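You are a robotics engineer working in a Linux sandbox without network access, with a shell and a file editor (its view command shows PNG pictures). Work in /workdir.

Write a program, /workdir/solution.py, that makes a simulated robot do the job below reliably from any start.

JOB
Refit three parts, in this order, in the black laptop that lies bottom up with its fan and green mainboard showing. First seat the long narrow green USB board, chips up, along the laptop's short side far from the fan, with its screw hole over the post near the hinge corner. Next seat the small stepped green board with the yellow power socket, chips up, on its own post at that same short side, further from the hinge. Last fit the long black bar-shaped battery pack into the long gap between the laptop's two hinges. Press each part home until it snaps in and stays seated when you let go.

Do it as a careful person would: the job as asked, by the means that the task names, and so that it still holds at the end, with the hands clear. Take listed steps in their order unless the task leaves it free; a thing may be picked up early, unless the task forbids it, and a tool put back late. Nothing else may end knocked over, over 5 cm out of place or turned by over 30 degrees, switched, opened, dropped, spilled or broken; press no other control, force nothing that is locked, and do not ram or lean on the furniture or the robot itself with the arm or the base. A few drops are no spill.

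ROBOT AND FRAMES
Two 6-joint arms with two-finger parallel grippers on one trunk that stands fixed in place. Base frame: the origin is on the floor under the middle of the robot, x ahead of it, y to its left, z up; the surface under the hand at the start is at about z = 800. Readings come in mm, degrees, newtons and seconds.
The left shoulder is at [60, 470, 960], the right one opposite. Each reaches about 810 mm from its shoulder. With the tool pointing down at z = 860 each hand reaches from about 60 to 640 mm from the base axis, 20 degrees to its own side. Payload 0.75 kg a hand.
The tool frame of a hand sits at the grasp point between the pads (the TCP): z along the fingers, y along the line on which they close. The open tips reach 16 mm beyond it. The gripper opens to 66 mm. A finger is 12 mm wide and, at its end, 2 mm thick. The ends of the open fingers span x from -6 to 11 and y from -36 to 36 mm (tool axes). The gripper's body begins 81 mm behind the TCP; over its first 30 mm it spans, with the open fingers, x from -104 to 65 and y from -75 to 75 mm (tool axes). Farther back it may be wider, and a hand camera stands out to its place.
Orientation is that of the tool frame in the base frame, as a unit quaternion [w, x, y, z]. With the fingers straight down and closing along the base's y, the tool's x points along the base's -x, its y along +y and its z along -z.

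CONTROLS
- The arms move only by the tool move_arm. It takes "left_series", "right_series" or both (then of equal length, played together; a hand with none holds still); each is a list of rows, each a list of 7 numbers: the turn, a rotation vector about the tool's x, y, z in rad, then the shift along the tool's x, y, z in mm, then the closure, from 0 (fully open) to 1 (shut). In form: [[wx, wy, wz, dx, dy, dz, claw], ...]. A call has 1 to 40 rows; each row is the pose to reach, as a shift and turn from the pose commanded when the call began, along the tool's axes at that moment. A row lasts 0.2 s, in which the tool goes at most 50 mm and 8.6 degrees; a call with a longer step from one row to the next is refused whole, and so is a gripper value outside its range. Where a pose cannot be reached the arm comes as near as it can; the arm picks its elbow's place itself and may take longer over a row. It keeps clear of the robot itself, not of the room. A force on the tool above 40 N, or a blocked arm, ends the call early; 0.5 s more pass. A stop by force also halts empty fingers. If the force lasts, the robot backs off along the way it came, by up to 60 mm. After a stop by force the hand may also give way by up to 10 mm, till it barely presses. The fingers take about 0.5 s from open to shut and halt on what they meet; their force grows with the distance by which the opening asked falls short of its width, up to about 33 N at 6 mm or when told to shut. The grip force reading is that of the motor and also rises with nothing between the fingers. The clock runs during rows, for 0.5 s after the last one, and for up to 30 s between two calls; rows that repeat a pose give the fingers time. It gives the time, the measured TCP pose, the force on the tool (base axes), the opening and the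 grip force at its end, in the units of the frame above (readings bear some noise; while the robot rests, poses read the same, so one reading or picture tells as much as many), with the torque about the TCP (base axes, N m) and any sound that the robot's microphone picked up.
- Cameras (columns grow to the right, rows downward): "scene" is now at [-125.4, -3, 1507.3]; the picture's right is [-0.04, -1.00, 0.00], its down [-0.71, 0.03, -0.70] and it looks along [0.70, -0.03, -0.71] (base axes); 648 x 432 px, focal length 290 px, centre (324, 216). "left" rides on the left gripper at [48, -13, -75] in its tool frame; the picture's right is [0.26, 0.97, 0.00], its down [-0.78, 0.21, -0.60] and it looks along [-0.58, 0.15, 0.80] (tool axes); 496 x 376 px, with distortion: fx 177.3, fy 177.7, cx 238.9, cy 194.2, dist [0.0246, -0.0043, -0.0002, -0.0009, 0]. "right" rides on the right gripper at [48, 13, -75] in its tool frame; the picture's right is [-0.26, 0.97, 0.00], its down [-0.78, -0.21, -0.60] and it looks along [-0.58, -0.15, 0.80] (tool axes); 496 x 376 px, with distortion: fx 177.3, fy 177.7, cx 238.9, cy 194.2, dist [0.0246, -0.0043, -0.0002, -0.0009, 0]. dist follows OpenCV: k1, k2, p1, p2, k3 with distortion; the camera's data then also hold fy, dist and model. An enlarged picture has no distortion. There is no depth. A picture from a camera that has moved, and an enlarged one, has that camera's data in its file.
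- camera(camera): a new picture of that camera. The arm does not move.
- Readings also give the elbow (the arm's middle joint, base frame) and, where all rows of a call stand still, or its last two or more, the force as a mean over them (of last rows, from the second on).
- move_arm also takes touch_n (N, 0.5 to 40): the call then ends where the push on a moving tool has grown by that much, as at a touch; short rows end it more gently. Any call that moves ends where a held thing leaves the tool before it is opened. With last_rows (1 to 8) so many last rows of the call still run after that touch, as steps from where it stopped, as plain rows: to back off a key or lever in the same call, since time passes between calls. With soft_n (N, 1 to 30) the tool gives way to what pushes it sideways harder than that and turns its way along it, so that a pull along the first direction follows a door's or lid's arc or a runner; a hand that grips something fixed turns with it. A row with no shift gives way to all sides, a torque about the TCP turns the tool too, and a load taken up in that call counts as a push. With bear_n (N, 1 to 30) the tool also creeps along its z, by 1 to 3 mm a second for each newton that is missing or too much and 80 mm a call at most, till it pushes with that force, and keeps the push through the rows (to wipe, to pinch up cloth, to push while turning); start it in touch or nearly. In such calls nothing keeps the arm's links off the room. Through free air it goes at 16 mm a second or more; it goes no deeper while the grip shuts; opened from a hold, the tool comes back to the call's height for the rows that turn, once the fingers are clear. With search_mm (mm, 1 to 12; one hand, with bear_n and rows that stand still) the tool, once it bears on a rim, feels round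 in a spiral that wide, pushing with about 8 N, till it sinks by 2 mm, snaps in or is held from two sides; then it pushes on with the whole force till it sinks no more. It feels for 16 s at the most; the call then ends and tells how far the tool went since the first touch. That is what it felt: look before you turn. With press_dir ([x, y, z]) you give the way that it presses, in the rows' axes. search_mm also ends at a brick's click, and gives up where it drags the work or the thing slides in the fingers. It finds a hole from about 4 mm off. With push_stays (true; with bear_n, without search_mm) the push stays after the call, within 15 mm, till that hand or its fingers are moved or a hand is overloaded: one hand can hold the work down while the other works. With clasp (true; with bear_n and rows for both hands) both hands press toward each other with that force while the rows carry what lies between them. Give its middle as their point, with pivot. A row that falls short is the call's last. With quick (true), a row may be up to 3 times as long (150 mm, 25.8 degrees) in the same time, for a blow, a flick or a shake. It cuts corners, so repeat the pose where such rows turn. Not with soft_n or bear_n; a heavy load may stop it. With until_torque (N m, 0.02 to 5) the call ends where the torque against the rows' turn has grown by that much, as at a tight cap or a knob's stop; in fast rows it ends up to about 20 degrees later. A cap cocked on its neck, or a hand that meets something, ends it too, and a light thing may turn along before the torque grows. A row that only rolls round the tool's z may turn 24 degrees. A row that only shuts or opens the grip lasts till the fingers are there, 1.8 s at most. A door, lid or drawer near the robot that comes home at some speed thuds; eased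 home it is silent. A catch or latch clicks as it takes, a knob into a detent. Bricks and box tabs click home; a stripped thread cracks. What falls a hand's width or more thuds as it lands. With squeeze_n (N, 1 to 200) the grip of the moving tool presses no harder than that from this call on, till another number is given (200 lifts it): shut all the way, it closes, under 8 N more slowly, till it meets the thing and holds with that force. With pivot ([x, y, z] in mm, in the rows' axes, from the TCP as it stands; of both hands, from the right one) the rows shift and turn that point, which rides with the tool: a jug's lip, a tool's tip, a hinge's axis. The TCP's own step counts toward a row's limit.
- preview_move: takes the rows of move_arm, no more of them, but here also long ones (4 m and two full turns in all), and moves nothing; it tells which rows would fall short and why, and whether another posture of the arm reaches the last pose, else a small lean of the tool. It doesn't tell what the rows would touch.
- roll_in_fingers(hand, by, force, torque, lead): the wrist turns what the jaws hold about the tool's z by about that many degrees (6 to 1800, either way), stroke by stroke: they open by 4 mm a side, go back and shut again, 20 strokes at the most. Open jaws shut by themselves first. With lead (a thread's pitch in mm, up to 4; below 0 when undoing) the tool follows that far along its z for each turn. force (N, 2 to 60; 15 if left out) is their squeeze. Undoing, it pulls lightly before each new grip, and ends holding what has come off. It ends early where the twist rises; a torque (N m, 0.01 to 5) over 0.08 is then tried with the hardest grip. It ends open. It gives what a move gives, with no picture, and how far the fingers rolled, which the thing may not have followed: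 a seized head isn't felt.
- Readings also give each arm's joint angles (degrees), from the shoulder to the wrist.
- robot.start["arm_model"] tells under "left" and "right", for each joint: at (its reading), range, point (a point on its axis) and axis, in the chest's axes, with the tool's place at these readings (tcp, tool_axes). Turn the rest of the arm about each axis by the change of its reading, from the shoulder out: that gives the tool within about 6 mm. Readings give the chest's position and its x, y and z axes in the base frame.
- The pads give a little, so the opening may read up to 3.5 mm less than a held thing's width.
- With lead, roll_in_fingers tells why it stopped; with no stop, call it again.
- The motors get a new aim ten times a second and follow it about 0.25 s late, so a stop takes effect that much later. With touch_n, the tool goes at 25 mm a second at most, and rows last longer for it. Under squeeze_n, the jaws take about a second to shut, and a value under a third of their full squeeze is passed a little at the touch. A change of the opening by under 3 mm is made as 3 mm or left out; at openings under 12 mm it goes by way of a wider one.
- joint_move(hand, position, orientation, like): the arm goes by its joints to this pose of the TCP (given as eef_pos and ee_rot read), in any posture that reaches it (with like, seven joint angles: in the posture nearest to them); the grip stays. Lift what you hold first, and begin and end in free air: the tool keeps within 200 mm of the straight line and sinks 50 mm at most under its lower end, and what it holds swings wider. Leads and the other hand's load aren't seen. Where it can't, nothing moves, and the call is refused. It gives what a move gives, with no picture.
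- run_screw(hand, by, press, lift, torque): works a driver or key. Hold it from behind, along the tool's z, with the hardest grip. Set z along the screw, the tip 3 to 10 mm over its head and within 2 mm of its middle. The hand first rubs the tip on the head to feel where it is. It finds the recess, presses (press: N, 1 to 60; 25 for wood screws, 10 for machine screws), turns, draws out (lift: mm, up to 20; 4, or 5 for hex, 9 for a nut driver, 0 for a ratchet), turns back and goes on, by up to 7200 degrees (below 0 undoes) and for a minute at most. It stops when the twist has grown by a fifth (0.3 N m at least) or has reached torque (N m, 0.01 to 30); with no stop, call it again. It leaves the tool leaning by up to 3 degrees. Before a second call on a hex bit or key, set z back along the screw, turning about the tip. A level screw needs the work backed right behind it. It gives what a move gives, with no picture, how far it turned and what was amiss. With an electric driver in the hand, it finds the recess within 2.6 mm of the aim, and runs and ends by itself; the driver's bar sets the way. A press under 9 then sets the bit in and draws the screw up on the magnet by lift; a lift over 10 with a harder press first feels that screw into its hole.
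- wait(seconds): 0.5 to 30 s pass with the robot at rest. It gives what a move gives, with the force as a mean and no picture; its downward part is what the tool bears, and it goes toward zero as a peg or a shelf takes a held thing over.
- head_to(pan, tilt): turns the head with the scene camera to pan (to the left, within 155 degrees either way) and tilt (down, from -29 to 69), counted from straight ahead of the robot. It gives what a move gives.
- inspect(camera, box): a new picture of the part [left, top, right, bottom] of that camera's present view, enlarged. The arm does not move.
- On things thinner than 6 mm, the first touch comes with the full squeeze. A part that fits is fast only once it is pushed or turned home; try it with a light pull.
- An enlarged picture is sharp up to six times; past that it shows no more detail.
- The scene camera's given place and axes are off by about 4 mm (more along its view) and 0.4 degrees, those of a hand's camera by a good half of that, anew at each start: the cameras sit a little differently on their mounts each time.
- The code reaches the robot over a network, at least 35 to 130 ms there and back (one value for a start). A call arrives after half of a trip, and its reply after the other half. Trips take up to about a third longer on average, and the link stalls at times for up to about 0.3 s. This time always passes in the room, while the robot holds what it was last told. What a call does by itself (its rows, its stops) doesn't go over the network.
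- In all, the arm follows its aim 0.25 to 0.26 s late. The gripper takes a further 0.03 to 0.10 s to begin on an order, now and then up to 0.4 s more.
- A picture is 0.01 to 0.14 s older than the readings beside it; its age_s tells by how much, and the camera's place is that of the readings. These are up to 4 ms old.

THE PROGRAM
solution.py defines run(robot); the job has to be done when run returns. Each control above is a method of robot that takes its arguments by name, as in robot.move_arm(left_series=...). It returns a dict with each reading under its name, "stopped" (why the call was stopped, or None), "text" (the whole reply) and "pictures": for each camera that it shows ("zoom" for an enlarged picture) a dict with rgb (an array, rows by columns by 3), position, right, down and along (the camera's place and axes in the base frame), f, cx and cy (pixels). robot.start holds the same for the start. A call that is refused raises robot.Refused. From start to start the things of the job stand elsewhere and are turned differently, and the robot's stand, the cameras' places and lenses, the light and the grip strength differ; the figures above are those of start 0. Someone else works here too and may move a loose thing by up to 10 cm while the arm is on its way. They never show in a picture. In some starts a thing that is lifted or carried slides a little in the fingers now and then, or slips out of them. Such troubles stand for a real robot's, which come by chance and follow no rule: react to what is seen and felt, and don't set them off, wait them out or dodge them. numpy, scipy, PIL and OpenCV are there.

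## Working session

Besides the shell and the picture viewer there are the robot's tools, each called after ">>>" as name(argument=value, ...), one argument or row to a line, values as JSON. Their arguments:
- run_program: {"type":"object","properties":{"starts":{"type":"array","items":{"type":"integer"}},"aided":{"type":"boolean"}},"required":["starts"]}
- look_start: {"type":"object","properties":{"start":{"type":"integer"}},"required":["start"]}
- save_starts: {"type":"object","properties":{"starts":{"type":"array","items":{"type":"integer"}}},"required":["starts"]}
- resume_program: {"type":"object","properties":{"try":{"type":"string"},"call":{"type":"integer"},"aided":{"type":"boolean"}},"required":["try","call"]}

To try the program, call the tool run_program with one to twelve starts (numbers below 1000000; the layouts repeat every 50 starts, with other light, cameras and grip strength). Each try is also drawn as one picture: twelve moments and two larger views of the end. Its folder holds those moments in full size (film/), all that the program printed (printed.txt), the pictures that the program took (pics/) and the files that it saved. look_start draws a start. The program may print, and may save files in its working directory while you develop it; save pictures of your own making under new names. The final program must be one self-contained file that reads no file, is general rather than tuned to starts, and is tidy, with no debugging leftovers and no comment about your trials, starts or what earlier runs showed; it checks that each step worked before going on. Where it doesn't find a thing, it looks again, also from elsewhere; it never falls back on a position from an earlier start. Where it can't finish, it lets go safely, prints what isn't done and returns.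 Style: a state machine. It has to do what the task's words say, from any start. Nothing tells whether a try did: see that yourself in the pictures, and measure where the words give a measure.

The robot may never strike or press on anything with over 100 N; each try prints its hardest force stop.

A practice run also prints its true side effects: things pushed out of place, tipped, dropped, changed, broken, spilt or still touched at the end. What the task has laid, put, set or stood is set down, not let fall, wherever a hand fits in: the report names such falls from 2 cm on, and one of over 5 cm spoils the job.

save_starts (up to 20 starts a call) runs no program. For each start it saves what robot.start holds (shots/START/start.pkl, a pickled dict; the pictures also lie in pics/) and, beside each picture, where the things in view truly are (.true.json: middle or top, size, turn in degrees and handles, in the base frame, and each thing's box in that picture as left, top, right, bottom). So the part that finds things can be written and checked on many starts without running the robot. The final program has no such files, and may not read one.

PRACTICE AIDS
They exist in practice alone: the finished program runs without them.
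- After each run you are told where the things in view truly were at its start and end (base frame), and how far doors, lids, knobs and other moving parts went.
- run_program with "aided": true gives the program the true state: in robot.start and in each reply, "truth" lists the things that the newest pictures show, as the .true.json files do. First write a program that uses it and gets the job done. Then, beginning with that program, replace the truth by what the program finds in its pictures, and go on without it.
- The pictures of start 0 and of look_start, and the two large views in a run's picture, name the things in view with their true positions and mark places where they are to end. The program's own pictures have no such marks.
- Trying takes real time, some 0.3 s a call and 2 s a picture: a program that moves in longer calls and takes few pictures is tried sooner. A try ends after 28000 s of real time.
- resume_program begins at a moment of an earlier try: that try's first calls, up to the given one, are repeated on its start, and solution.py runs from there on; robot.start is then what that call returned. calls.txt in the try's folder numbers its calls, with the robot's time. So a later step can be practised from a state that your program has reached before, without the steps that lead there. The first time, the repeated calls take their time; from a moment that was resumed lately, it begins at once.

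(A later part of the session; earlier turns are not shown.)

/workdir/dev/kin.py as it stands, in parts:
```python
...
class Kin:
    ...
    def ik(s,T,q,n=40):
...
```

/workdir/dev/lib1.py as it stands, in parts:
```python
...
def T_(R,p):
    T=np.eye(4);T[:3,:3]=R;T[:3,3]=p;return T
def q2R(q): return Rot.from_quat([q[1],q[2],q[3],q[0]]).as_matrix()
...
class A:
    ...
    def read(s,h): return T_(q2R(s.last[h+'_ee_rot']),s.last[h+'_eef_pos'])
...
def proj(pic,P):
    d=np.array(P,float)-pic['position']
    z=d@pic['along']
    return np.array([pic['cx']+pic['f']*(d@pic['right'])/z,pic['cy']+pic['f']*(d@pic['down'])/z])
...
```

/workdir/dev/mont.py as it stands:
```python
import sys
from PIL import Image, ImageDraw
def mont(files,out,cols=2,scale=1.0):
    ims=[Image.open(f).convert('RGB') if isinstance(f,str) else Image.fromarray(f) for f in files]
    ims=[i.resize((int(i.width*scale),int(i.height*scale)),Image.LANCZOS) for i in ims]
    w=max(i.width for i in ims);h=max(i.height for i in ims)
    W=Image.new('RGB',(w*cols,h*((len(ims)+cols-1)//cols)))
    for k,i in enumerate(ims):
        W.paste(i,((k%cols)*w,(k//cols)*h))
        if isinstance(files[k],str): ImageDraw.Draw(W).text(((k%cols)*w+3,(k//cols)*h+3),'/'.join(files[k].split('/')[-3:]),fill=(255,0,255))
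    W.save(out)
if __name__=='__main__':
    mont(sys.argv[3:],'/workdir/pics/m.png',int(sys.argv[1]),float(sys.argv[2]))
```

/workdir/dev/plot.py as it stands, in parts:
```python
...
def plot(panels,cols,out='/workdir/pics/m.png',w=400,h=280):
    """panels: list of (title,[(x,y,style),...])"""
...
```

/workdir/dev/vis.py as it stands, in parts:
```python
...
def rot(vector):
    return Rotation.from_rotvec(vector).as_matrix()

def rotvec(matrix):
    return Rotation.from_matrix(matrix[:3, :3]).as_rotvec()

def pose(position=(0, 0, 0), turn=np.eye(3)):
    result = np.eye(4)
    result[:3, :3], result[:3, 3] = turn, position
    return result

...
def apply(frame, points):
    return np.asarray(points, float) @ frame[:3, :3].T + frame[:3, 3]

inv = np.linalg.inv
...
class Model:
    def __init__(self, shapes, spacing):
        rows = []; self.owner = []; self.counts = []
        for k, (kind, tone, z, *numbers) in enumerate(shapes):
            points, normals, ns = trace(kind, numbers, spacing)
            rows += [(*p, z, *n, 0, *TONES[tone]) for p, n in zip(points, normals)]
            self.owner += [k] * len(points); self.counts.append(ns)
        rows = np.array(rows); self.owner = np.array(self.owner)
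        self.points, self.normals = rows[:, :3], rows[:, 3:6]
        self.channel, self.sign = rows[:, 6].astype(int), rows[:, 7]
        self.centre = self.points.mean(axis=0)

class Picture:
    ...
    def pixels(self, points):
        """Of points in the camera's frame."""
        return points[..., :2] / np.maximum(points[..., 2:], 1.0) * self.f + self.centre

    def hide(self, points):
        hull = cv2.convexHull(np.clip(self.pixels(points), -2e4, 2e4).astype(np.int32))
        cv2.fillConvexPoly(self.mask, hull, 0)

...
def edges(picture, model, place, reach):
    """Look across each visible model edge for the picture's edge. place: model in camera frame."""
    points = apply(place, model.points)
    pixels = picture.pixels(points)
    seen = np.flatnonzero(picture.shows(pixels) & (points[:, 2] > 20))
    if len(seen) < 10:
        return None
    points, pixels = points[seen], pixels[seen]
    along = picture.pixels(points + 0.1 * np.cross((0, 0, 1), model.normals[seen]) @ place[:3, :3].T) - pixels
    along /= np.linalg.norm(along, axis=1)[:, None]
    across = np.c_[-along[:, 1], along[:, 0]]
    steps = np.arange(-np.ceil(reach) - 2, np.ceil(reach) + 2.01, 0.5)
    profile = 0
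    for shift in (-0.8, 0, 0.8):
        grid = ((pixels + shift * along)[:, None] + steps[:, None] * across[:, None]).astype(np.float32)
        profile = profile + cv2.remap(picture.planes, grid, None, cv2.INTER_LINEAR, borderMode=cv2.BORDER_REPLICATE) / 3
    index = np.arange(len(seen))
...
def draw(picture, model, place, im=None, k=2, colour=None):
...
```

```bash
cd /workdir; cat > dev/t13.py <<'E'
import pickle,sys,numpy as np
sys.path.insert(0,'dev')
from kin import *
from plot import plot
st=pickle.load(open('shots/5/start.pkl','rb'))
log=pickle.load(open(f'runs/006_start5/log.pkl','rb'))
k=Kin(st,'right');Q=[];C=[]
for e in log:
    q,_=k.ik(e['read'],e['q']);qc,err=k.ik(e['cmd'],q);Q.append(q);C.append(qc)
Q=np.degrees(Q);C=np.degrees(C);i=np.arange(len(Q))
plot([(f'j{j}',[(i,C[:,j],'-'),(i,Q[:,j],'-')]) for j in range(6)]+[('xyz err',[(i,[e['read'][a,3]-e['cmd'][a,3] for e in log],'-') for a in range(3)]),('F',[(i,[e['F'][a] for e in log],'-') for a in range(3)]),('z',[(i,[e['read'][2,3] for e in log],'-')])],3,out='pics/p.png')
E
python3 dev/t13.py; ls runs/006_start5/pics; python3 dev/mont.py 2 1 runs/006_start5/pics/0{05,06,08,11}*.png
```

```text
000_left.json
000_left.png
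000_right.json
000_right.png
000_scene.json
000_scene.png
005_scene.json
005_scene.png
006_zoom.json
006_zoom.png
008_zoom.json
008_zoom.png
012_zoom.json
012_zoom.pngTraceback (most recent call last):
  File "/workdir/dev/mont.py", line 13, in <module>
    mont(sys.argv[3:],'/workdir/pics/m.png',int(sys.argv[1]),float(sys.argv[2]))
    ~~~~^^^^^^^^^^^^^^^^^^^^^^^^^^^^^^^^^^^^^^^^^^^^^^^^^^^^^^^^^^^^^^^^^^^^^^^^
  File "/workdir/dev/mont.py", line 4, in mont
    ims=[Image.open(f).convert('RGB') if isinstance(f,str) else Image.fromarray(f) for f in files]
         ~~~~~~~~~~^^^
    fp = builtins.open(filename, "rb")
FileNotFoundError: [Errno 2] No such file or directory: 'runs/006_start5/pics/011*.png'
```

View /workdir/pics/p.png

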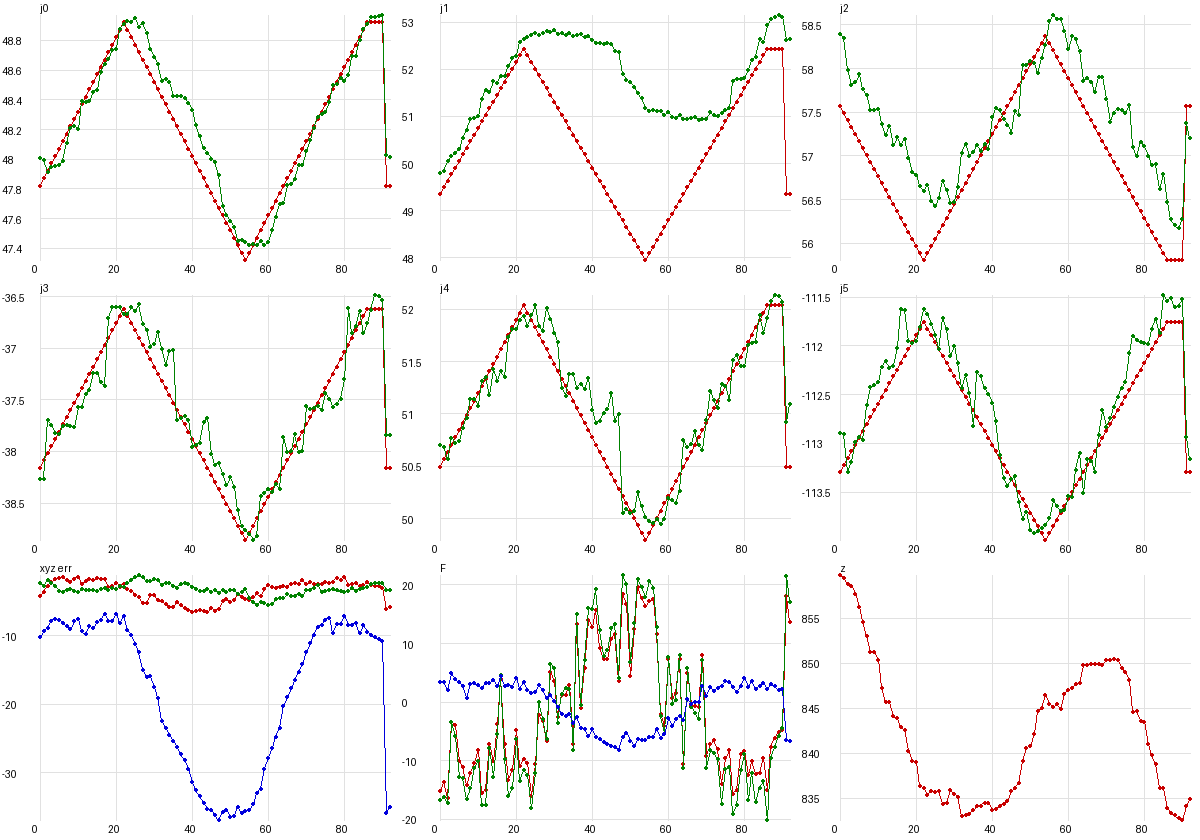

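View /workdir/pics/m.png

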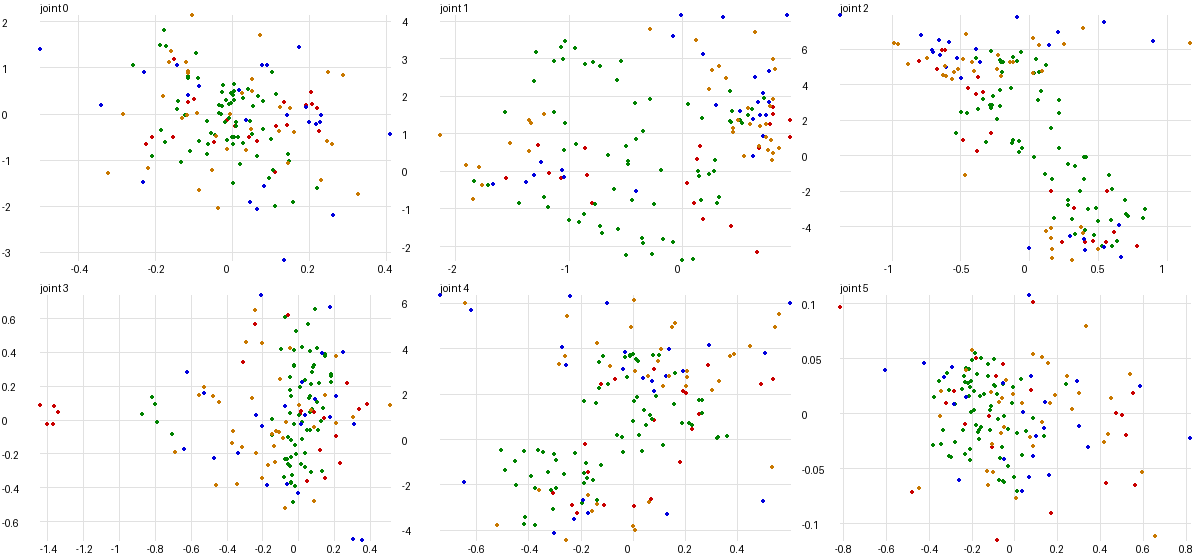

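```bash
cd /workdir; cat >> dev/t13.py <<'E'
np.set_printoptions(suppress=True,linewidth=170)
for n in list(range(0,24))+list(range(84,93)): print(n,log[n]['t'],(Q[n]-C[n]).round(2),np.degrees(log[n]['q']).round(1),(log[n]['read'][:3,3]-log[n]['cmd'][:3,3]).round(1),log[n]['F'],log[n]['M'])
E
python3 dev/t13.py;  python3 dev/mont.py 2 1 runs/006_start5/pics/0{05,06,08,12}*.png
```

```text
0 17.7 [ 0.19  0.44  0.83 -0.11  0.21  0.4 ] [  48.    49.8   58.4  -38.1   50.7 -113.1] [ -4.2  -2.3 -10.2] [-15.2, -16.7, 3.4] [-0.21, 0.13, -0.25]
1 18.9 [ 0.12  0.35  0.86 -0.18  0.12  0.32] [  48.    49.8   58.3  -38.1   50.7 -113.1] [-3.5 -2.7 -9.3] [-13.7, -16.1, 3.4] [-0.22, 0.14, -0.19]
2 19.9 [-0.01  0.41  0.58  0.32 -0.07 -0.14] [  48.    50.1   57.9  -37.8   50.7 -113.2] [-2.6 -1.8 -8.8] [-16.4, -17.2, 2.0] [0.14, -0.15, 0.12]
3 20.9 [-0.02  0.38  0.48  0.2   0.07 -0.11] [  47.9   50.1   57.9  -37.8   50.6 -113.2] [-2.1 -2.2 -7.8] [-3.3, -3.4, 4.9] [-0.1, 0.15, -0.07]
4 21.9 [-0.07  0.32  0.59  0.06 -0.05  0.03] [  48.    50.2   57.9  -37.8   50.6 -112.9] [-1.6 -2.7 -7.4] [-3.9, -5.8, 3.9] [-0.1, 0.13, -0.11]
5 22.9 [-0.11  0.25  0.77 -0.02 -0.11  0.01] [  48.    50.3   57.9  -37.8   50.8 -112.9] [-1.5 -3.4 -7.6] [-10.1, -12.8, 3.4] [0.06, -0.03, 0.11]
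6 23.9 [-0.13  0.35  0.67 -0.01 -0.05 -0.1 ] [  48.    50.5   57.8  -37.8   50.8 -112.8] [-1.3 -3.6 -8.1] [-11.0, -13.0, 2.8] [0.11, -0.03, 0.07]
7 24.9 [-0.06  0.38  0.69 -0.08 -0.02  0.19] [  48.1   50.6   57.8  -37.9   50.9 -112.5] [-1.8 -3.3 -8.5] [-14.2, -16.6, 0.8] [0.2, -0.21, 0.2]
8 25.9 [-0.01  0.48  0.6  -0.16  0.09  0.31] [  48.2   50.9   57.6  -37.7   51.  -112.5] [-2.  -3.1 -9. ] [-12.0, -14.7, 3.1] [0.06, -0.13, 0.2]
9 27.0 [-0.05  0.35  0.68 -0.24  0.02  0.26] [  48.2   50.9   57.6  -37.7   51.  -112.5] [-1.6 -3.4 -7.9] [-10.3, -11.2, 3.2] [0.06, -0.08, 0.12]
10 28.0 [-0.12  0.25  0.77 -0.12 -0.12  0.22] [  48.2   51.    57.6  -37.7   51.  -112.3] [-1.3 -3.6 -7.5] [-8.1, -10.0, 2.9] [-0.09, 0.12, -0.09]
11 29.0 [ 0.02  0.47  0.68 -0.18  0.05  0.31] [  48.4   51.3   57.5  -37.6   51.2 -112.2] [-2.4 -3.1 -9.3] [-15.5, -17.6, 2.4] [0.09, -0.14, 0.13]
12 30.0 [-0.04  0.53  0.63 -0.13  0.01  0.3 ] [  48.4   51.4   57.4  -37.5   51.2 -112.2] [-2.  -3.3 -9.7] [-14.9, -17.6, 3.2] [0.01, -0.03, 0.06]
13 31.0 [-0.08  0.34  0.81 -0.16 -0.23  0.16] [  48.4   51.5   57.4  -37.5   51.2 -112.1] [-1.7 -3.3 -8.5] [-7.1, -7.9, 3.2] [-0.02, 0.06, -0.01]
14 32.0 [-0.07  0.43  0.67 -0.06 -0.05  0.11] [  48.5   51.8   57.1  -37.3   51.5 -112.1] [-1.9 -3.3 -8.9] [-10.1, -12.7, 3.8] [-0.03, -0.1, 0.07]
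15 33.0 [-0.1   0.26  0.84 -0.13 -0.23  0.22] [  48.5   51.8   57.1  -37.2   51.5 -112. ] [-1.5 -3.5 -7.9] [-3.8, -5.4, 2.7] [-0.13, 0.05, -0.09]
16 34.0 [-0.04  0.27  0.83 -0.29 -0.21  0.55] [  48.6   51.8   57.2  -37.3   51.3 -111.6] [-1.7 -3.1 -7.7] [4.0, 4.6, 4.4] [-0.22, 0.21, -0.25]
17 35.1 [-0.03  0.13  0.99 -0.39 -0.33  0.47] [  48.7   51.8   57.2  -37.3   51.4 -111.6] [-1.7 -3.  -6.8] [-7.1, -9.7, 2.8] [0.23, -0.15, 0.23]
18 36.1 [-0.05  0.2   0.85  0.19 -0.02  0.08] [  48.7   52.    57.1  -36.7   51.7 -112. ] [-2.8 -3.3 -7.8] [-13.2, -16.0, 3.0] [0.19, -0.18, 0.19]
19 37.1 [-0.03  0.23  0.76  0.23 -0.02 -0.  ] [  48.7   52.2   56.9  -36.7   51.7 -112. ] [-2.7 -2.9 -7.7] [-11.5, -14.6, 2.6] [0.12, -0.09, 0.1]
20 38.1 [-0.08  0.13  0.82  0.15 -0.09 -0.06] [  48.7   52.2   56.9  -36.7   51.7 -111.9] [-2.2 -3.1 -6.7] [-4.7, -6.3, 4.2] [-0.07, 0.15, -0.12]
21 39.1 [ 0.    0.29  0.76  0.08 -0.07  0.01] [  48.9   52.6   56.7  -36.7   51.9 -111.8] [-2.8 -2.7 -8.1] [-10.9, -13.4, 2.3] [0.17, -0.06, 0.16]
22 40.3 [-0.01  0.21  0.79 -0.06 -0.1   0.13] [  48.9   52.6   56.7  -36.7   51.9 -111.7] [-2.3 -2.8 -7.1] [-9.7, -11.6, 3.4] [0.14, -0.12, 0.15]
23 41.4 [ 0.06  0.39  0.77  0.02 -0.12  0.15] [  48.9   52.7   56.7  -36.7   51.9 -111.7] [-3.2 -2.3 -9.1] [-10.3, -12.4, 2.1] [0.15, -0.09, 0.1]
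84 103.3 [-0.02  0.48  0.65  0.11  0.05  0.02] [  48.8   52.6   56.8  -36.8   51.7 -111.7] [-2.7 -3.1 -9.6] [-12.0, -14.6, 2.7] [0.12, -0.06, 0.14]
85 104.3 [ 0.01  0.28  0.91 -0.17 -0.19  0.35] [  48.9   52.6   56.8  -36.8   51.7 -111.6] [-2.6 -3.  -8.4] [-9.5, -13.5, 3.3] [0.08, 0.08, 0.03]
86 105.3 [-0.01  0.5   0.66 -0.14 -0.12  0.22] [  48.9   52.9   56.5  -36.7   52.  -111.5] [-2.1 -2.9 -9.4] [-15.0, -20.1, 2.2] [0.19, -0.23, 0.18]
87 108.0 [ 0.04  0.63  0.46 -0.01  0.04  0.25] [  48.9   52.9   56.4  -36.5   52.  -111.5] [-2.5 -2.4 -9.9] [-7.6, -9.5, 3.1] [-0.1, -0.05, 0.01]
88 110.6 [0.03 0.67 0.39 0.13 0.1  0.15] [  49.    53.    56.4  -36.5   52.  -111.5] [ -2.7  -2.3 -10.2] [-6.1, -7.7, 2.7] [-0.05, -0.07, 0.04]
89 113.2 [0.04 0.72 0.37 0.12 0.09 0.17] [  49.    53.    56.4  -36.5   52.  -111.5] [ -2.7  -2.2 -10.5] [-5.1, -5.7, 2.0] [-0.14, 0.0, -0.01]
90 115.8 [0.05 0.68 0.47 0.09 0.04 0.23] [  49.    53.1   56.4  -36.5   52.  -111.5] [ -2.9  -2.3 -10.7] [-4.7, -4.4, 2.2] [-0.13, 0.0, -0.03]
91 116.6 [ 0.21  3.27 -0.19  0.32  0.43  0.36] [  48.    52.6   57.3  -37.8   51.  -113.1] [ -6.1  -3.2 -35.9] [18.1, 21.6, -6.4] [-0.04, 0.15, -0.16]
92 117.5 [ 0.19  3.28 -0.37  0.32  0.6   0.13] [  48.    52.6   57.3  -37.8   51.  -113.2] [ -5.7  -3.3 -35.1] [13.6, 17.1, -6.6] [0.0, 0.14, -0.14]
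```

View /workdir/pics/m.png

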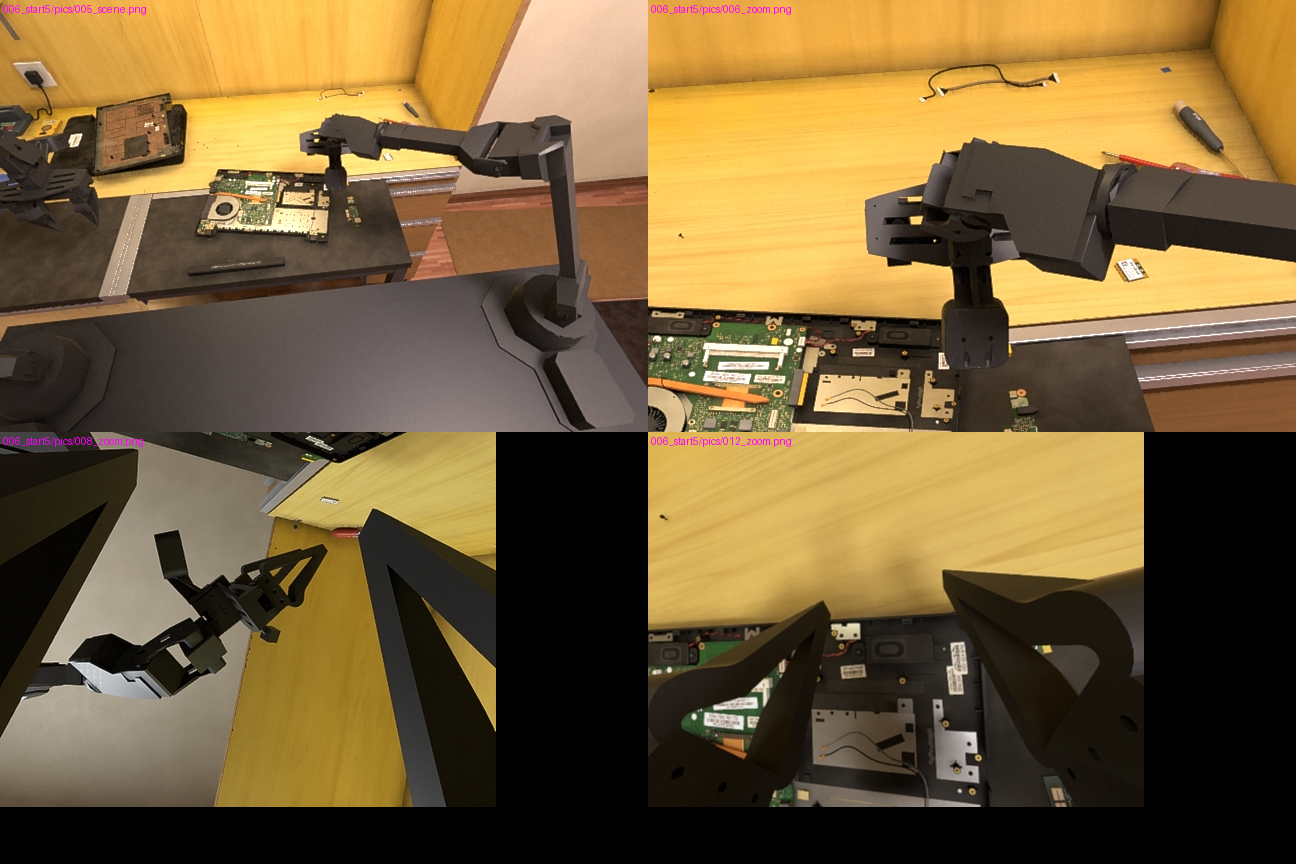

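```bash
cd /workdir; cat > dev/t14.py <<'E'
import pickle,sys,json,numpy as np
sys.path.insert(0,'dev')
from lib1 import *
from PIL import Image,ImageDraw
X=T_(q2R([0.008,0.942,-0.002,0.335]),[517.6,-103.7,941.6])
out=[]
for n,box in (('008',(40,70,360,290)),('006',(180,120,420,400))):
    p=json.load(open(f'runs/006_start5/pics/{n}_zoom.json'));p={k:np.array(v) for k,v in p.items()}
    I=Image.open(f'runs/006_start5/pics/{n}_zoom.png').convert('RGB').crop(box);I=I.resize((I.width*3,I.height*3),Image.BICUBIC).point(lambda v:255*(v/255)**.6);d=ImageDraw.Draw(I)
    f=lambda P:tuple((proj(p,(X@[*P,1])[:3])-box[:2])*3)
    for x in range(-140,81,20):
        for z in range(-200,21,20):
            u,v=f((x,0,z));d.ellipse([u-1.5,v-1.5,u+1.5,v+1.5],fill=(255,0,255) if x and z else (0,255,255))
            if z==20 or x==-140:d.text((u,v),f'{x if z==20 else z}',fill=(255,0,0))
    for P in ((2,33,16),(2,-33,16),(48,13,-75)):
        u,v=f(P);d.ellipse([u-3,v-3,u+3,v+3],fill=(0,255,0))
    out.append(np.array(I))
from mont import mont
mont(out,'pics/m.png',2,.8)
E
python3 dev/t14.py
```

```text
(no output)
```

View /workdir/pics/m.png

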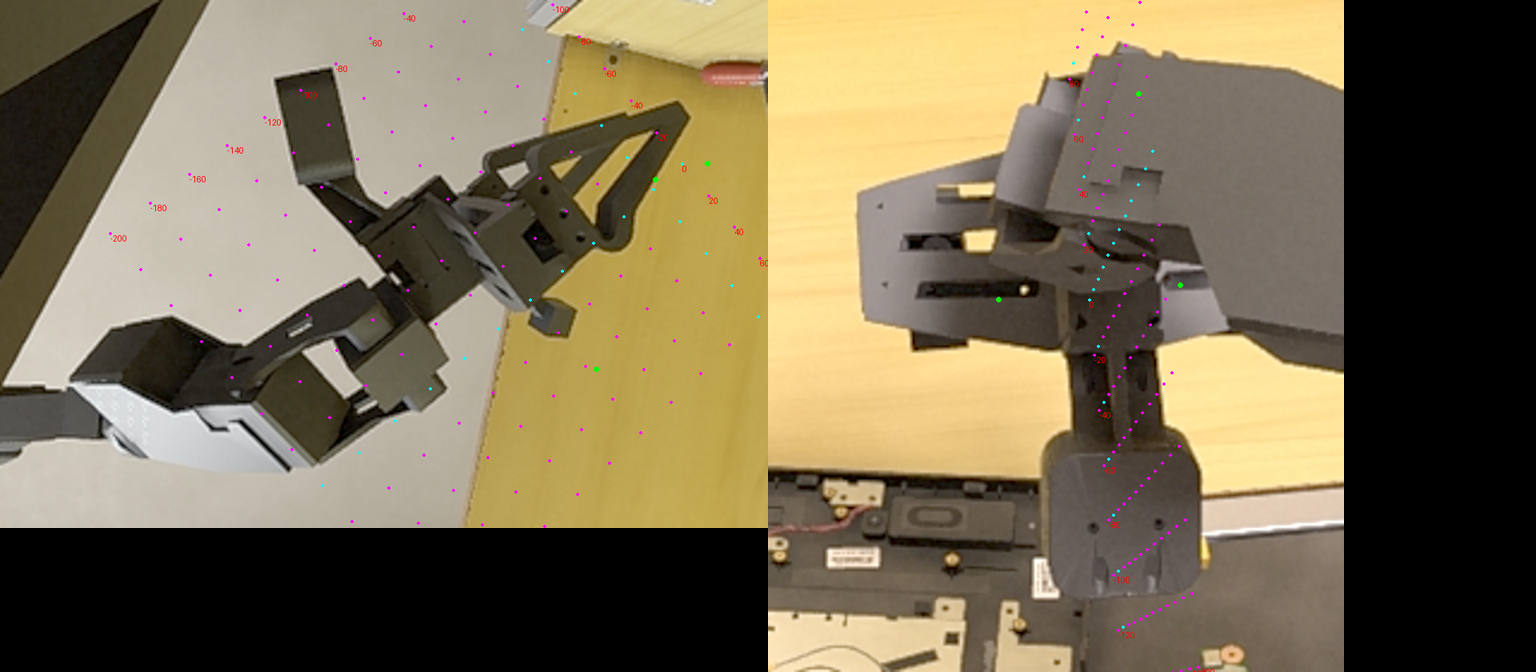

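```bash
cd /workdir; cat > dev/t15.py <<'E'
import pickle,sys,json,numpy as np
sys.path.insert(0,'dev')
from mont import mont
log=pickle.load(open('runs/005_start5/log.pkl','rb'))
L=[e for e in log if e['tag']=='finz']
for e in L: print(e['h'],e['w'],e['claw'],e['pic']['f'],e['pic']['cx'],e['pic']['cy'])
mont([(255*(e['pic']['rgb']/255)**.6).astype(np.uint8) for e in [L[i] for i in (0,2,4,5,7,9)]],'pics/m.png',3,1)
E
python3 dev/t15.py; cat dev/t10.py | head -40
```

```text
left 66.0 0 440.7 225.4 232.0
left 46.0 0.3 440.7 225.4 232.0
left 33.0 0.5 440.7 225.4 232.0
left 20.0 0.7 440.7 225.4 232.0
left 0.0 1 440.7 225.4 232.0
right 66.0 0 440.7 225.4 232.0
right 46.0 0.3 440.7 225.4 232.0
right 33.0 0.5 440.7 225.4 232.0
right 20.0 0.7 440.7 225.4 232.0
right 0.0 1 440.7 225.4 232.0
import sys; sys.path.insert(0,'/workdir/dev')
from recon import *
l5=[e for e in pickle.load(open('runs/005_start5/log.pkl','rb')) if e['tag']=='bat']
x0,y0,res,w,h=12,64,.07,1830,300
ref=median_ortho(TBAT,x0,y0,res,18,w,h,views(TBAT,x0,y0,res,18,w,h,cover=.9))
gray=lambda a:cv2.cvtColor(a,cv2.COLOR_RGB2GRAY).astype(np.float32)
hp=lambda a,s:cv2.GaussianBlur(a,(0,0),s)-cv2.GaussianBlur(a,(0,0),30)
poses=[];S=[]
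for e in l5:
    p=e['pic'];C=camT(p)
    big,m,H=ortho(p,C,TBAT,x0+28,y0+28,res*4,18,(w+800)//4,(h+800)//4);t=hp(gray(ref),3)[::4,::4];b=gray(big);b=(b-cv2.GaussianBlur(b,(0,0),8))*cv2.erode(m,np.ones((25,25),np.uint8))
    best=(0,)
    for a in np.arange(-6,6.1,.5):
      for s in(.94,.97,1,1.03,1.06):
        A=cv2.getRotationMatrix2D((b.shape[1]/2,b.shape[0]/2),a,s);r=cv2.matchTemplate(cv2.warpAffine(b,A,b.shape[::-1]),t,cv2.TM_CCORR_NORMED);_,v,_,loc=cv2.minMaxLoc(r)
        if v>best[0]:best=(v,A,loc)
    W=H@np.linalg.inv(np.vstack([best[1],[0,0,1]]))@np.array([[.25,0,best[2][0]],[0,.25,best[2][1]],[0,0,1]])
    try:
      for s in(12,6,3):
        o=cv2.warpPerspective(gray(p['rgb']),W,(w,h),flags=cv2.INTER_CUBIC|cv2.WARP_INVERSE_MAP,borderMode=cv2.BORDER_REPLICATE)
        cc,D=cv2.findTransformECC(hp(gray(ref),s),hp(o,s),np.eye(3,dtype=np.float32),cv2.MOTION_HOMOGRAPHY,(3,60,1e-5),None,1);W=W@D
    except cv2.error: cc=0
    print(round(best[0],2),round(cc,2),end=' | ')
    if cc>.8:
        S.append(cv2.warpPerspective(p['rgb'],W,(w,h),flags=cv2.INTER_CUBIC|cv2.WARP_INVERSE_MAP))
        g=np.array([[c,r] for c in range(100,w-100,200) for r in(100,200)],float);uv=cv2.perspectiveTransform(g[None],W)[0]
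        P=np.c_[x0-g[:,1]*res,y0-g[:,0]*res,np.full(len(g),18.)];M=np.linalg.inv(C)@TBAT
        _,r_,t_=cv2.solvePnP(P,uv,K_(p),None,vr(M[:3,:3]).copy(),M[:3,3].copy(),True);poses.append((p,T_(rv(r_.ravel()),t_.ravel())))
pickle.dump(poses,open('dev/batposes.pkl','wb'))
med=np.median(S,0);med=np.clip((med-40)*1.6,0,255).astype(np.uint8)
tab=median_ortho(TBAT,30,64,res,11.5,w,400,views(TBAT,30,30,res,11.5,500,400,cover=.9))
Image.fromarray(np.vstack([grid(med,x0,y0,res,5),grid(np.clip((tab-20.)*2.5,0,255).astype(np.uint8),30,64,res,5)])).save('pics/m.png')
```

View /workdir/pics/m.png

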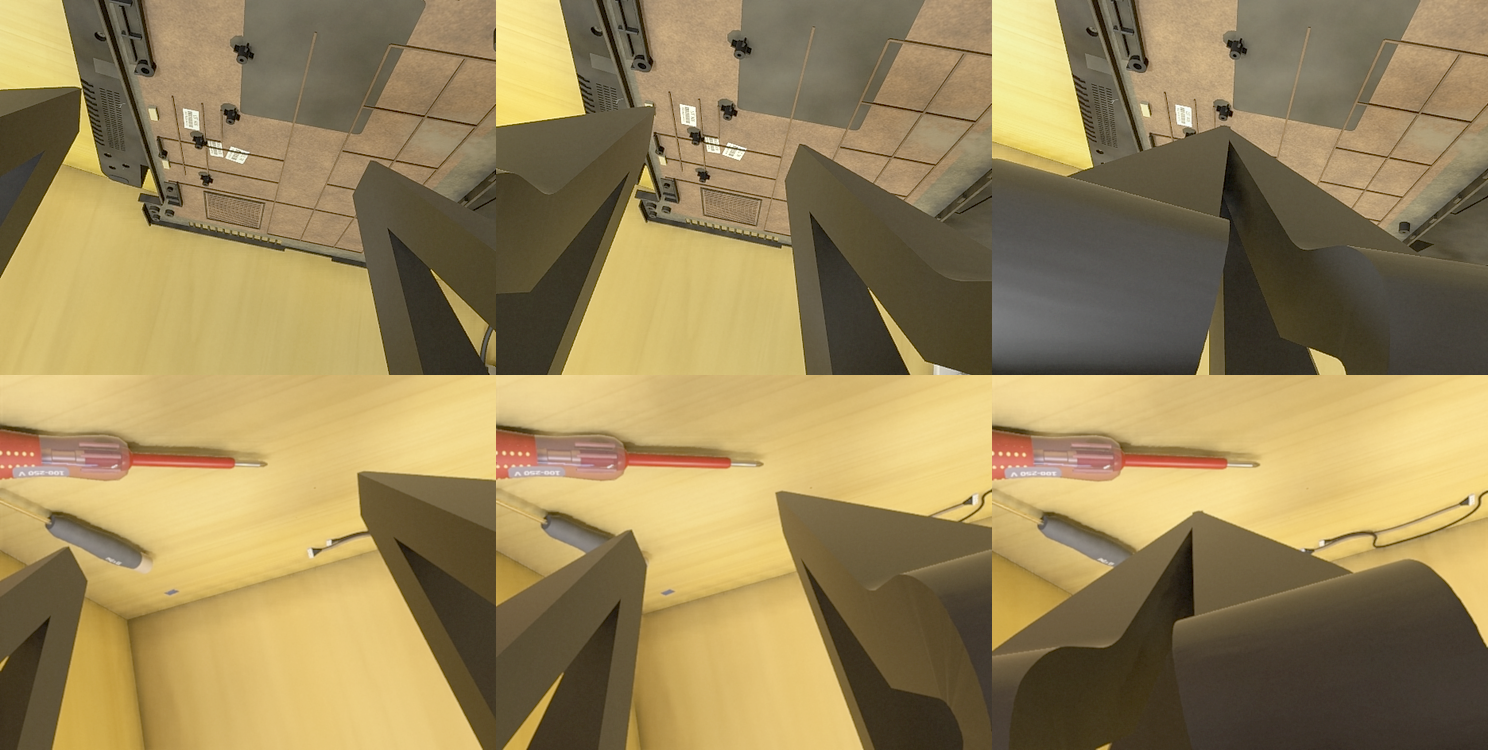

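```bash
cd /workdir; python3 - <<'E'
s=open('dev/vis.py').read()
s=s.replace('''        self.points, self.normals = rows[:, :3], rows[:, 3:6]
''','''        self.points, self.normals = rows[:, :3], rows[:, 3:6]
        self.tangents = np.cross((0, 0, 1), self.normals)
''')
s=s.replace("0.1 * np.cross((0, 0, 1), model.normals[seen]) @","0.1 * model.tangents[seen] @")
s+='''
class Wire:
    def __init__(self, lines, spacing=0.6):
        P=[];T=[]
        for a,b in lines:
            a,b=np.array(a,float),np.array(b,float);L=np.linalg.norm(b-a);n=24
            P.append(a+np.outer((np.arange(n)+1)/(n+1),b-a));T.append(np.tile((b-a)/L,(n,1)))
        self.points,self.tangents=np.vstack(P),np.vstack(T);self.normals=self.tangents
        self.channel=np.zeros(len(self.points),int);self.sign=-np.ones(len(self.points));self.centre=self.points.mean(axis=0)
'''
open('dev/vis.py','w').write(s)
E
cat > dev/t16.py <<'E'
import pickle,sys,json,numpy as np
sys.path.insert(0,'dev')
from vis import *
from mont import mont
from scipy.optimize import least_squares
log=pickle.load(open('runs/005_start5/log.pkl','rb'))
L=[e for e in log if e['tag']=='finz' and e['w']>30]
NOM={}
for h,s in(('left',-1),('right',1)):
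    R=np.array([[-.26*s,.97,0],[-.78,-.21*s,-.6],[-.58,-.15*s,.8]]).T
    e=[e for e in L if e['h']==h];Ms=[inv(x['read'])@Picture(x['pic']).camera for x in e]
    print(h,[(M[:3,3].round(2),np.degrees(rotvec(M)).round(2)) for M in Ms]);NOM[h]=Ms[0]
def lines(p,w):
    hw,t,nx,ny,fx,ix=p;out=[]
    for s in(1,-1):
        y=w/2
        l=[((2.5+hw+nx,s*(y+t+ny),4),(2.5+hw,s*(y+t),16)),((2.5+hw,s*(y+ix),16),(2.5-hw,s*(y+ix),16)),((2.5-hw,s*y,16),(2.5-hw-fx,s*y,-4))]
        out+=l if s>0 else [(b,a) for a,b in l]
    return out
p=np.array([4.9,1.4,.5,8,9.7,0]);cams={h:np.zeros(6) for h in NOM}
pics=[Picture(e['pic']) for e in L]
place=lambda h,c:inv(NOM[h])@pose(c[:3],rot(np.radians(c[3:])))
for reach in(30,20,12,8,5,3,2,2):
    obs=[edges(pic,Wire(lines(p,e['w'])),place(e['h'],cams[e['h']]),reach) for pic,e in zip(pics,L)]
    def res(x):
        r=[]
        for pic,e,(seen,t,ac,s) in zip(pics,L,obs):
            c=x[6:12] if e['h']=='left' else x[12:]
            r.append(((t-pic.pixels(apply(place(e['h'],c),Wire(lines(x[:6],e['w'])).points[seen])))*ac).sum(1)*(s>.15))
        return np.r_[np.concatenate(r),(x[:6]-[4.9,1.4,.5,8,9.7,0])*[.3,.3,.1,.1,.1,3],x[6:]*np.tile([.1,.1,.1,2,2,2],2)]
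    r=least_squares(res,np.r_[p,cams['left'],cams['right']],loss='cauchy',f_scale=reach/4);p=r.x[:6];cams=dict(left=r.x[6:12],right=r.x[12:])
    print(reach,r.x.round(2),np.median(abs(r.fun)).round(2))
mont([draw(pic,Wire(lines(p,e['w'])),place(e['h'],cams[e['h']]),k=1) for pic,e in zip(pics,L)],'pics/m.png',3,1)
E
python3 dev/t16.py
```

```text
left [(array([ 47.9 , -12.78, -75.02]), array([-31.16, -23.94,  72.33])), (array([ 47.53, -12.97, -74.66]), array([-31.12, -23.93,  72.32])), (array([ 47.47, -12.97, -74.74]), array([-31.13, -23.93,  72.3 ]))]
right [(array([ 47.27,  12.69, -75.53]), array([-25.71, -33.27, 100.77])), (array([ 47.28,  12.79, -75.53]), array([-25.68, -33.3 , 100.69])), (array([ 47.27,  12.69, -75.53]), array([-25.69, -33.27, 100.78]))]
30 [ 5.55  1.12  1.48  6.34  0.73 -0.6   4.06 -1.74 -0.94 -2.14 -3.47 -1.22
  1.51 -0.84 -2.47  2.05 -0.93  0.02] 0.78
20 [ 5.33  1.57  2.75  3.86  2.42 -0.21  2.75 -1.21  0.78 -0.88 -0.2  -0.45
  1.19 -1.15 -1.53  1.74 -0.69  0.37] 0.34
12 [ 5.22  1.37  2.75  4.22  2.74 -0.21  2.82 -1.21  0.78 -0.81 -0.01 -0.49
  1.2  -1.19 -1.45  1.62 -0.09  0.31] 0.26
8 [ 5.21  1.39  2.77  4.14  2.75 -0.21  2.81 -1.14  0.75 -0.59  0.12 -0.42
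  1.21 -1.24 -1.46  1.48 -0.04  0.26] 0.21
5 [ 5.21  1.43  2.7   4.32  2.77 -0.21  2.83 -1.08  0.7  -0.41  0.12 -0.36
  1.24 -1.32 -1.5   1.27 -0.04  0.18] 0.17
3 [ 5.19  1.53  2.67  4.38  2.75 -0.2   2.83 -1.02  0.68 -0.24  0.12 -0.32
  1.24 -1.39 -1.51  1.07 -0.06  0.11] 0.15
2 [ 5.19  1.63  2.61  4.56  2.54 -0.19  2.79 -0.98  0.72 -0.15  0.12 -0.3
  1.21 -1.49 -1.49  0.84 -0.05  0.03] 0.11
2 [ 5.18  1.67  2.62  4.54  2.53 -0.19  2.78 -0.98  0.73 -0.15  0.13 -0.3
  1.21 -1.5  -1.5   0.82 -0.07  0.03] 0.1
```

View /workdir/pics/m.png

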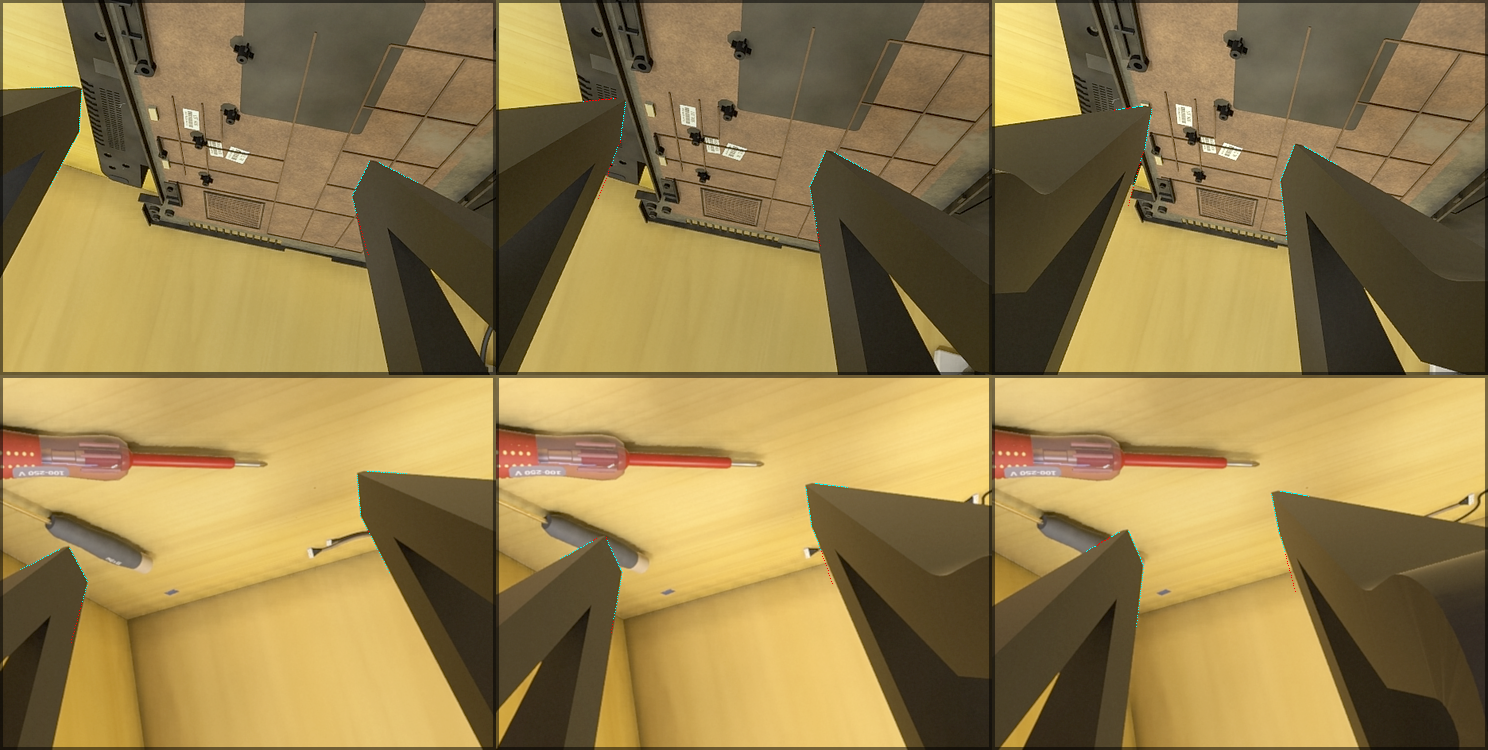

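```bash
cd /workdir; python3 - <<'E'
s=open('dev/t16.py').read()
s=s.replace("((2.5+hw,s*(y+ix),16),(2.5-hw,s*(y+ix),16)),((2.5-hw,s*y,16),(2.5-hw-fx,s*y,-4))]","((2.5+hw,s*y,16),(2.5-hw,s*y,16)),((2.5-hw,s*y,16),(2.5-hw-fx,s*(y+ix),-4))]").replace("[.3,.3,.1,.1,.1,3]","[.3,.3,.1,.1,.1,.1]").replace("p=np.array([4.9,1.4,.5,8,9.7,0])","p=np.array([5.2,1.5,2.6,4.5,2.5,0.5])").replace("[4.9,1.4,.5,8,9.7,0]","[5.2,1.5,2.6,4.5,2.5,0.5]")
s=s.replace("mont([draw","#mont([draw")
s+='''
out=[]
for e in [e for e in log if e['tag']=='fin' and e['w'] in(66,20,0)]:
    pic=Picture(e['pic']);M=place(e['h'],cams[e['h']])
    for s in(1,-1):
        for hull in ([(-4,-1,17),(9,-1,17),(9,3,17),(-4,3,17),(-13,3,-45),(24,3,-45),(24,27,-45),(-13,27,-45)],[(-13,0,-24),(27,0,-24),(27,30,-24),(-13,30,-24),(-13,-7,-60),(27,-7,-60),(27,30,-60),(-13,30,-60)]):
            P=np.array(hull,float);P[:,1]=s*(P[:,1]+e['w']/2);pic.hide(apply(M,P))
    im=(255*(pic.rgb/255)**.6).astype(np.uint8);im[cv2.morphologyEx(pic.mask,cv2.MORPH_GRADIENT,np.ones((2,2)))>0]=(255,0,255);out.append(im)
mont(out,'pics/m.png',3,1)
'''
open('dev/t16.py','w').write(s)
E
python3 dev/t16.py
```

```text
left [(array([ 47.9 , -12.78, -75.02]), array([-31.16, -23.94,  72.33])), (array([ 47.53, -12.97, -74.66]), array([-31.12, -23.93,  72.32])), (array([ 47.47, -12.97, -74.74]), array([-31.13, -23.93,  72.3 ]))]
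right [(array([ 47.27,  12.69, -75.53]), array([-25.71, -33.27, 100.77])), (array([ 47.28,  12.79, -75.53]), array([-25.68, -33.3 , 100.69])), (array([ 47.27,  12.69, -75.53]), array([-25.69, -33.27, 100.78]))]
30 [ 5.06  2.21  1.97  5.1   7.15  1.85  2.94 -0.77  1.32 -0.41 -1.48 -0.31
  1.52 -1.9  -1.12  0.01 -2.02 -0.26] 0.35
20 [ 4.92  2.49  2.28  5.65  6.91  1.84  2.67 -0.76  1.5   0.04 -0.13 -0.15
  1.05 -1.82 -0.99  0.21 -0.2  -0.1 ] 0.17
12 [ 4.97  2.1   2.43  5.25  6.75  1.8   2.69 -0.78  1.39  0.08 -0.   -0.21
  1.1  -1.81 -0.97  0.26 -0.03 -0.15] 0.12
8 [ 4.98  1.98  2.45  5.17  6.77  1.81  2.7  -0.8   1.37  0.08  0.04 -0.22
  1.13 -1.81 -0.97  0.25  0.01 -0.18] 0.08
5 [ 4.98  1.93  2.48  5.04  6.77  1.81  2.71 -0.81  1.35  0.07  0.07 -0.23
  1.15 -1.81 -0.96  0.25 -0.01 -0.19] 0.07
3 [ 4.99  1.9   2.47  5.04  6.77  1.81  2.72 -0.81  1.35  0.06  0.07 -0.24
  1.16 -1.81 -0.95  0.26 -0.01 -0.19] 0.07
2 [ 4.99  1.89  2.47  5.03  6.76  1.8   2.72 -0.82  1.35  0.04  0.07 -0.25
  1.16 -1.81 -0.95  0.26 -0.02 -0.19] 0.06
2 [ 4.99  1.89  2.47  5.03  6.76  1.8   2.73 -0.82  1.35  0.05  0.07 -0.25
  1.16 -1.81 -0.95  0.26 -0.02 -0.19] 0.06
```

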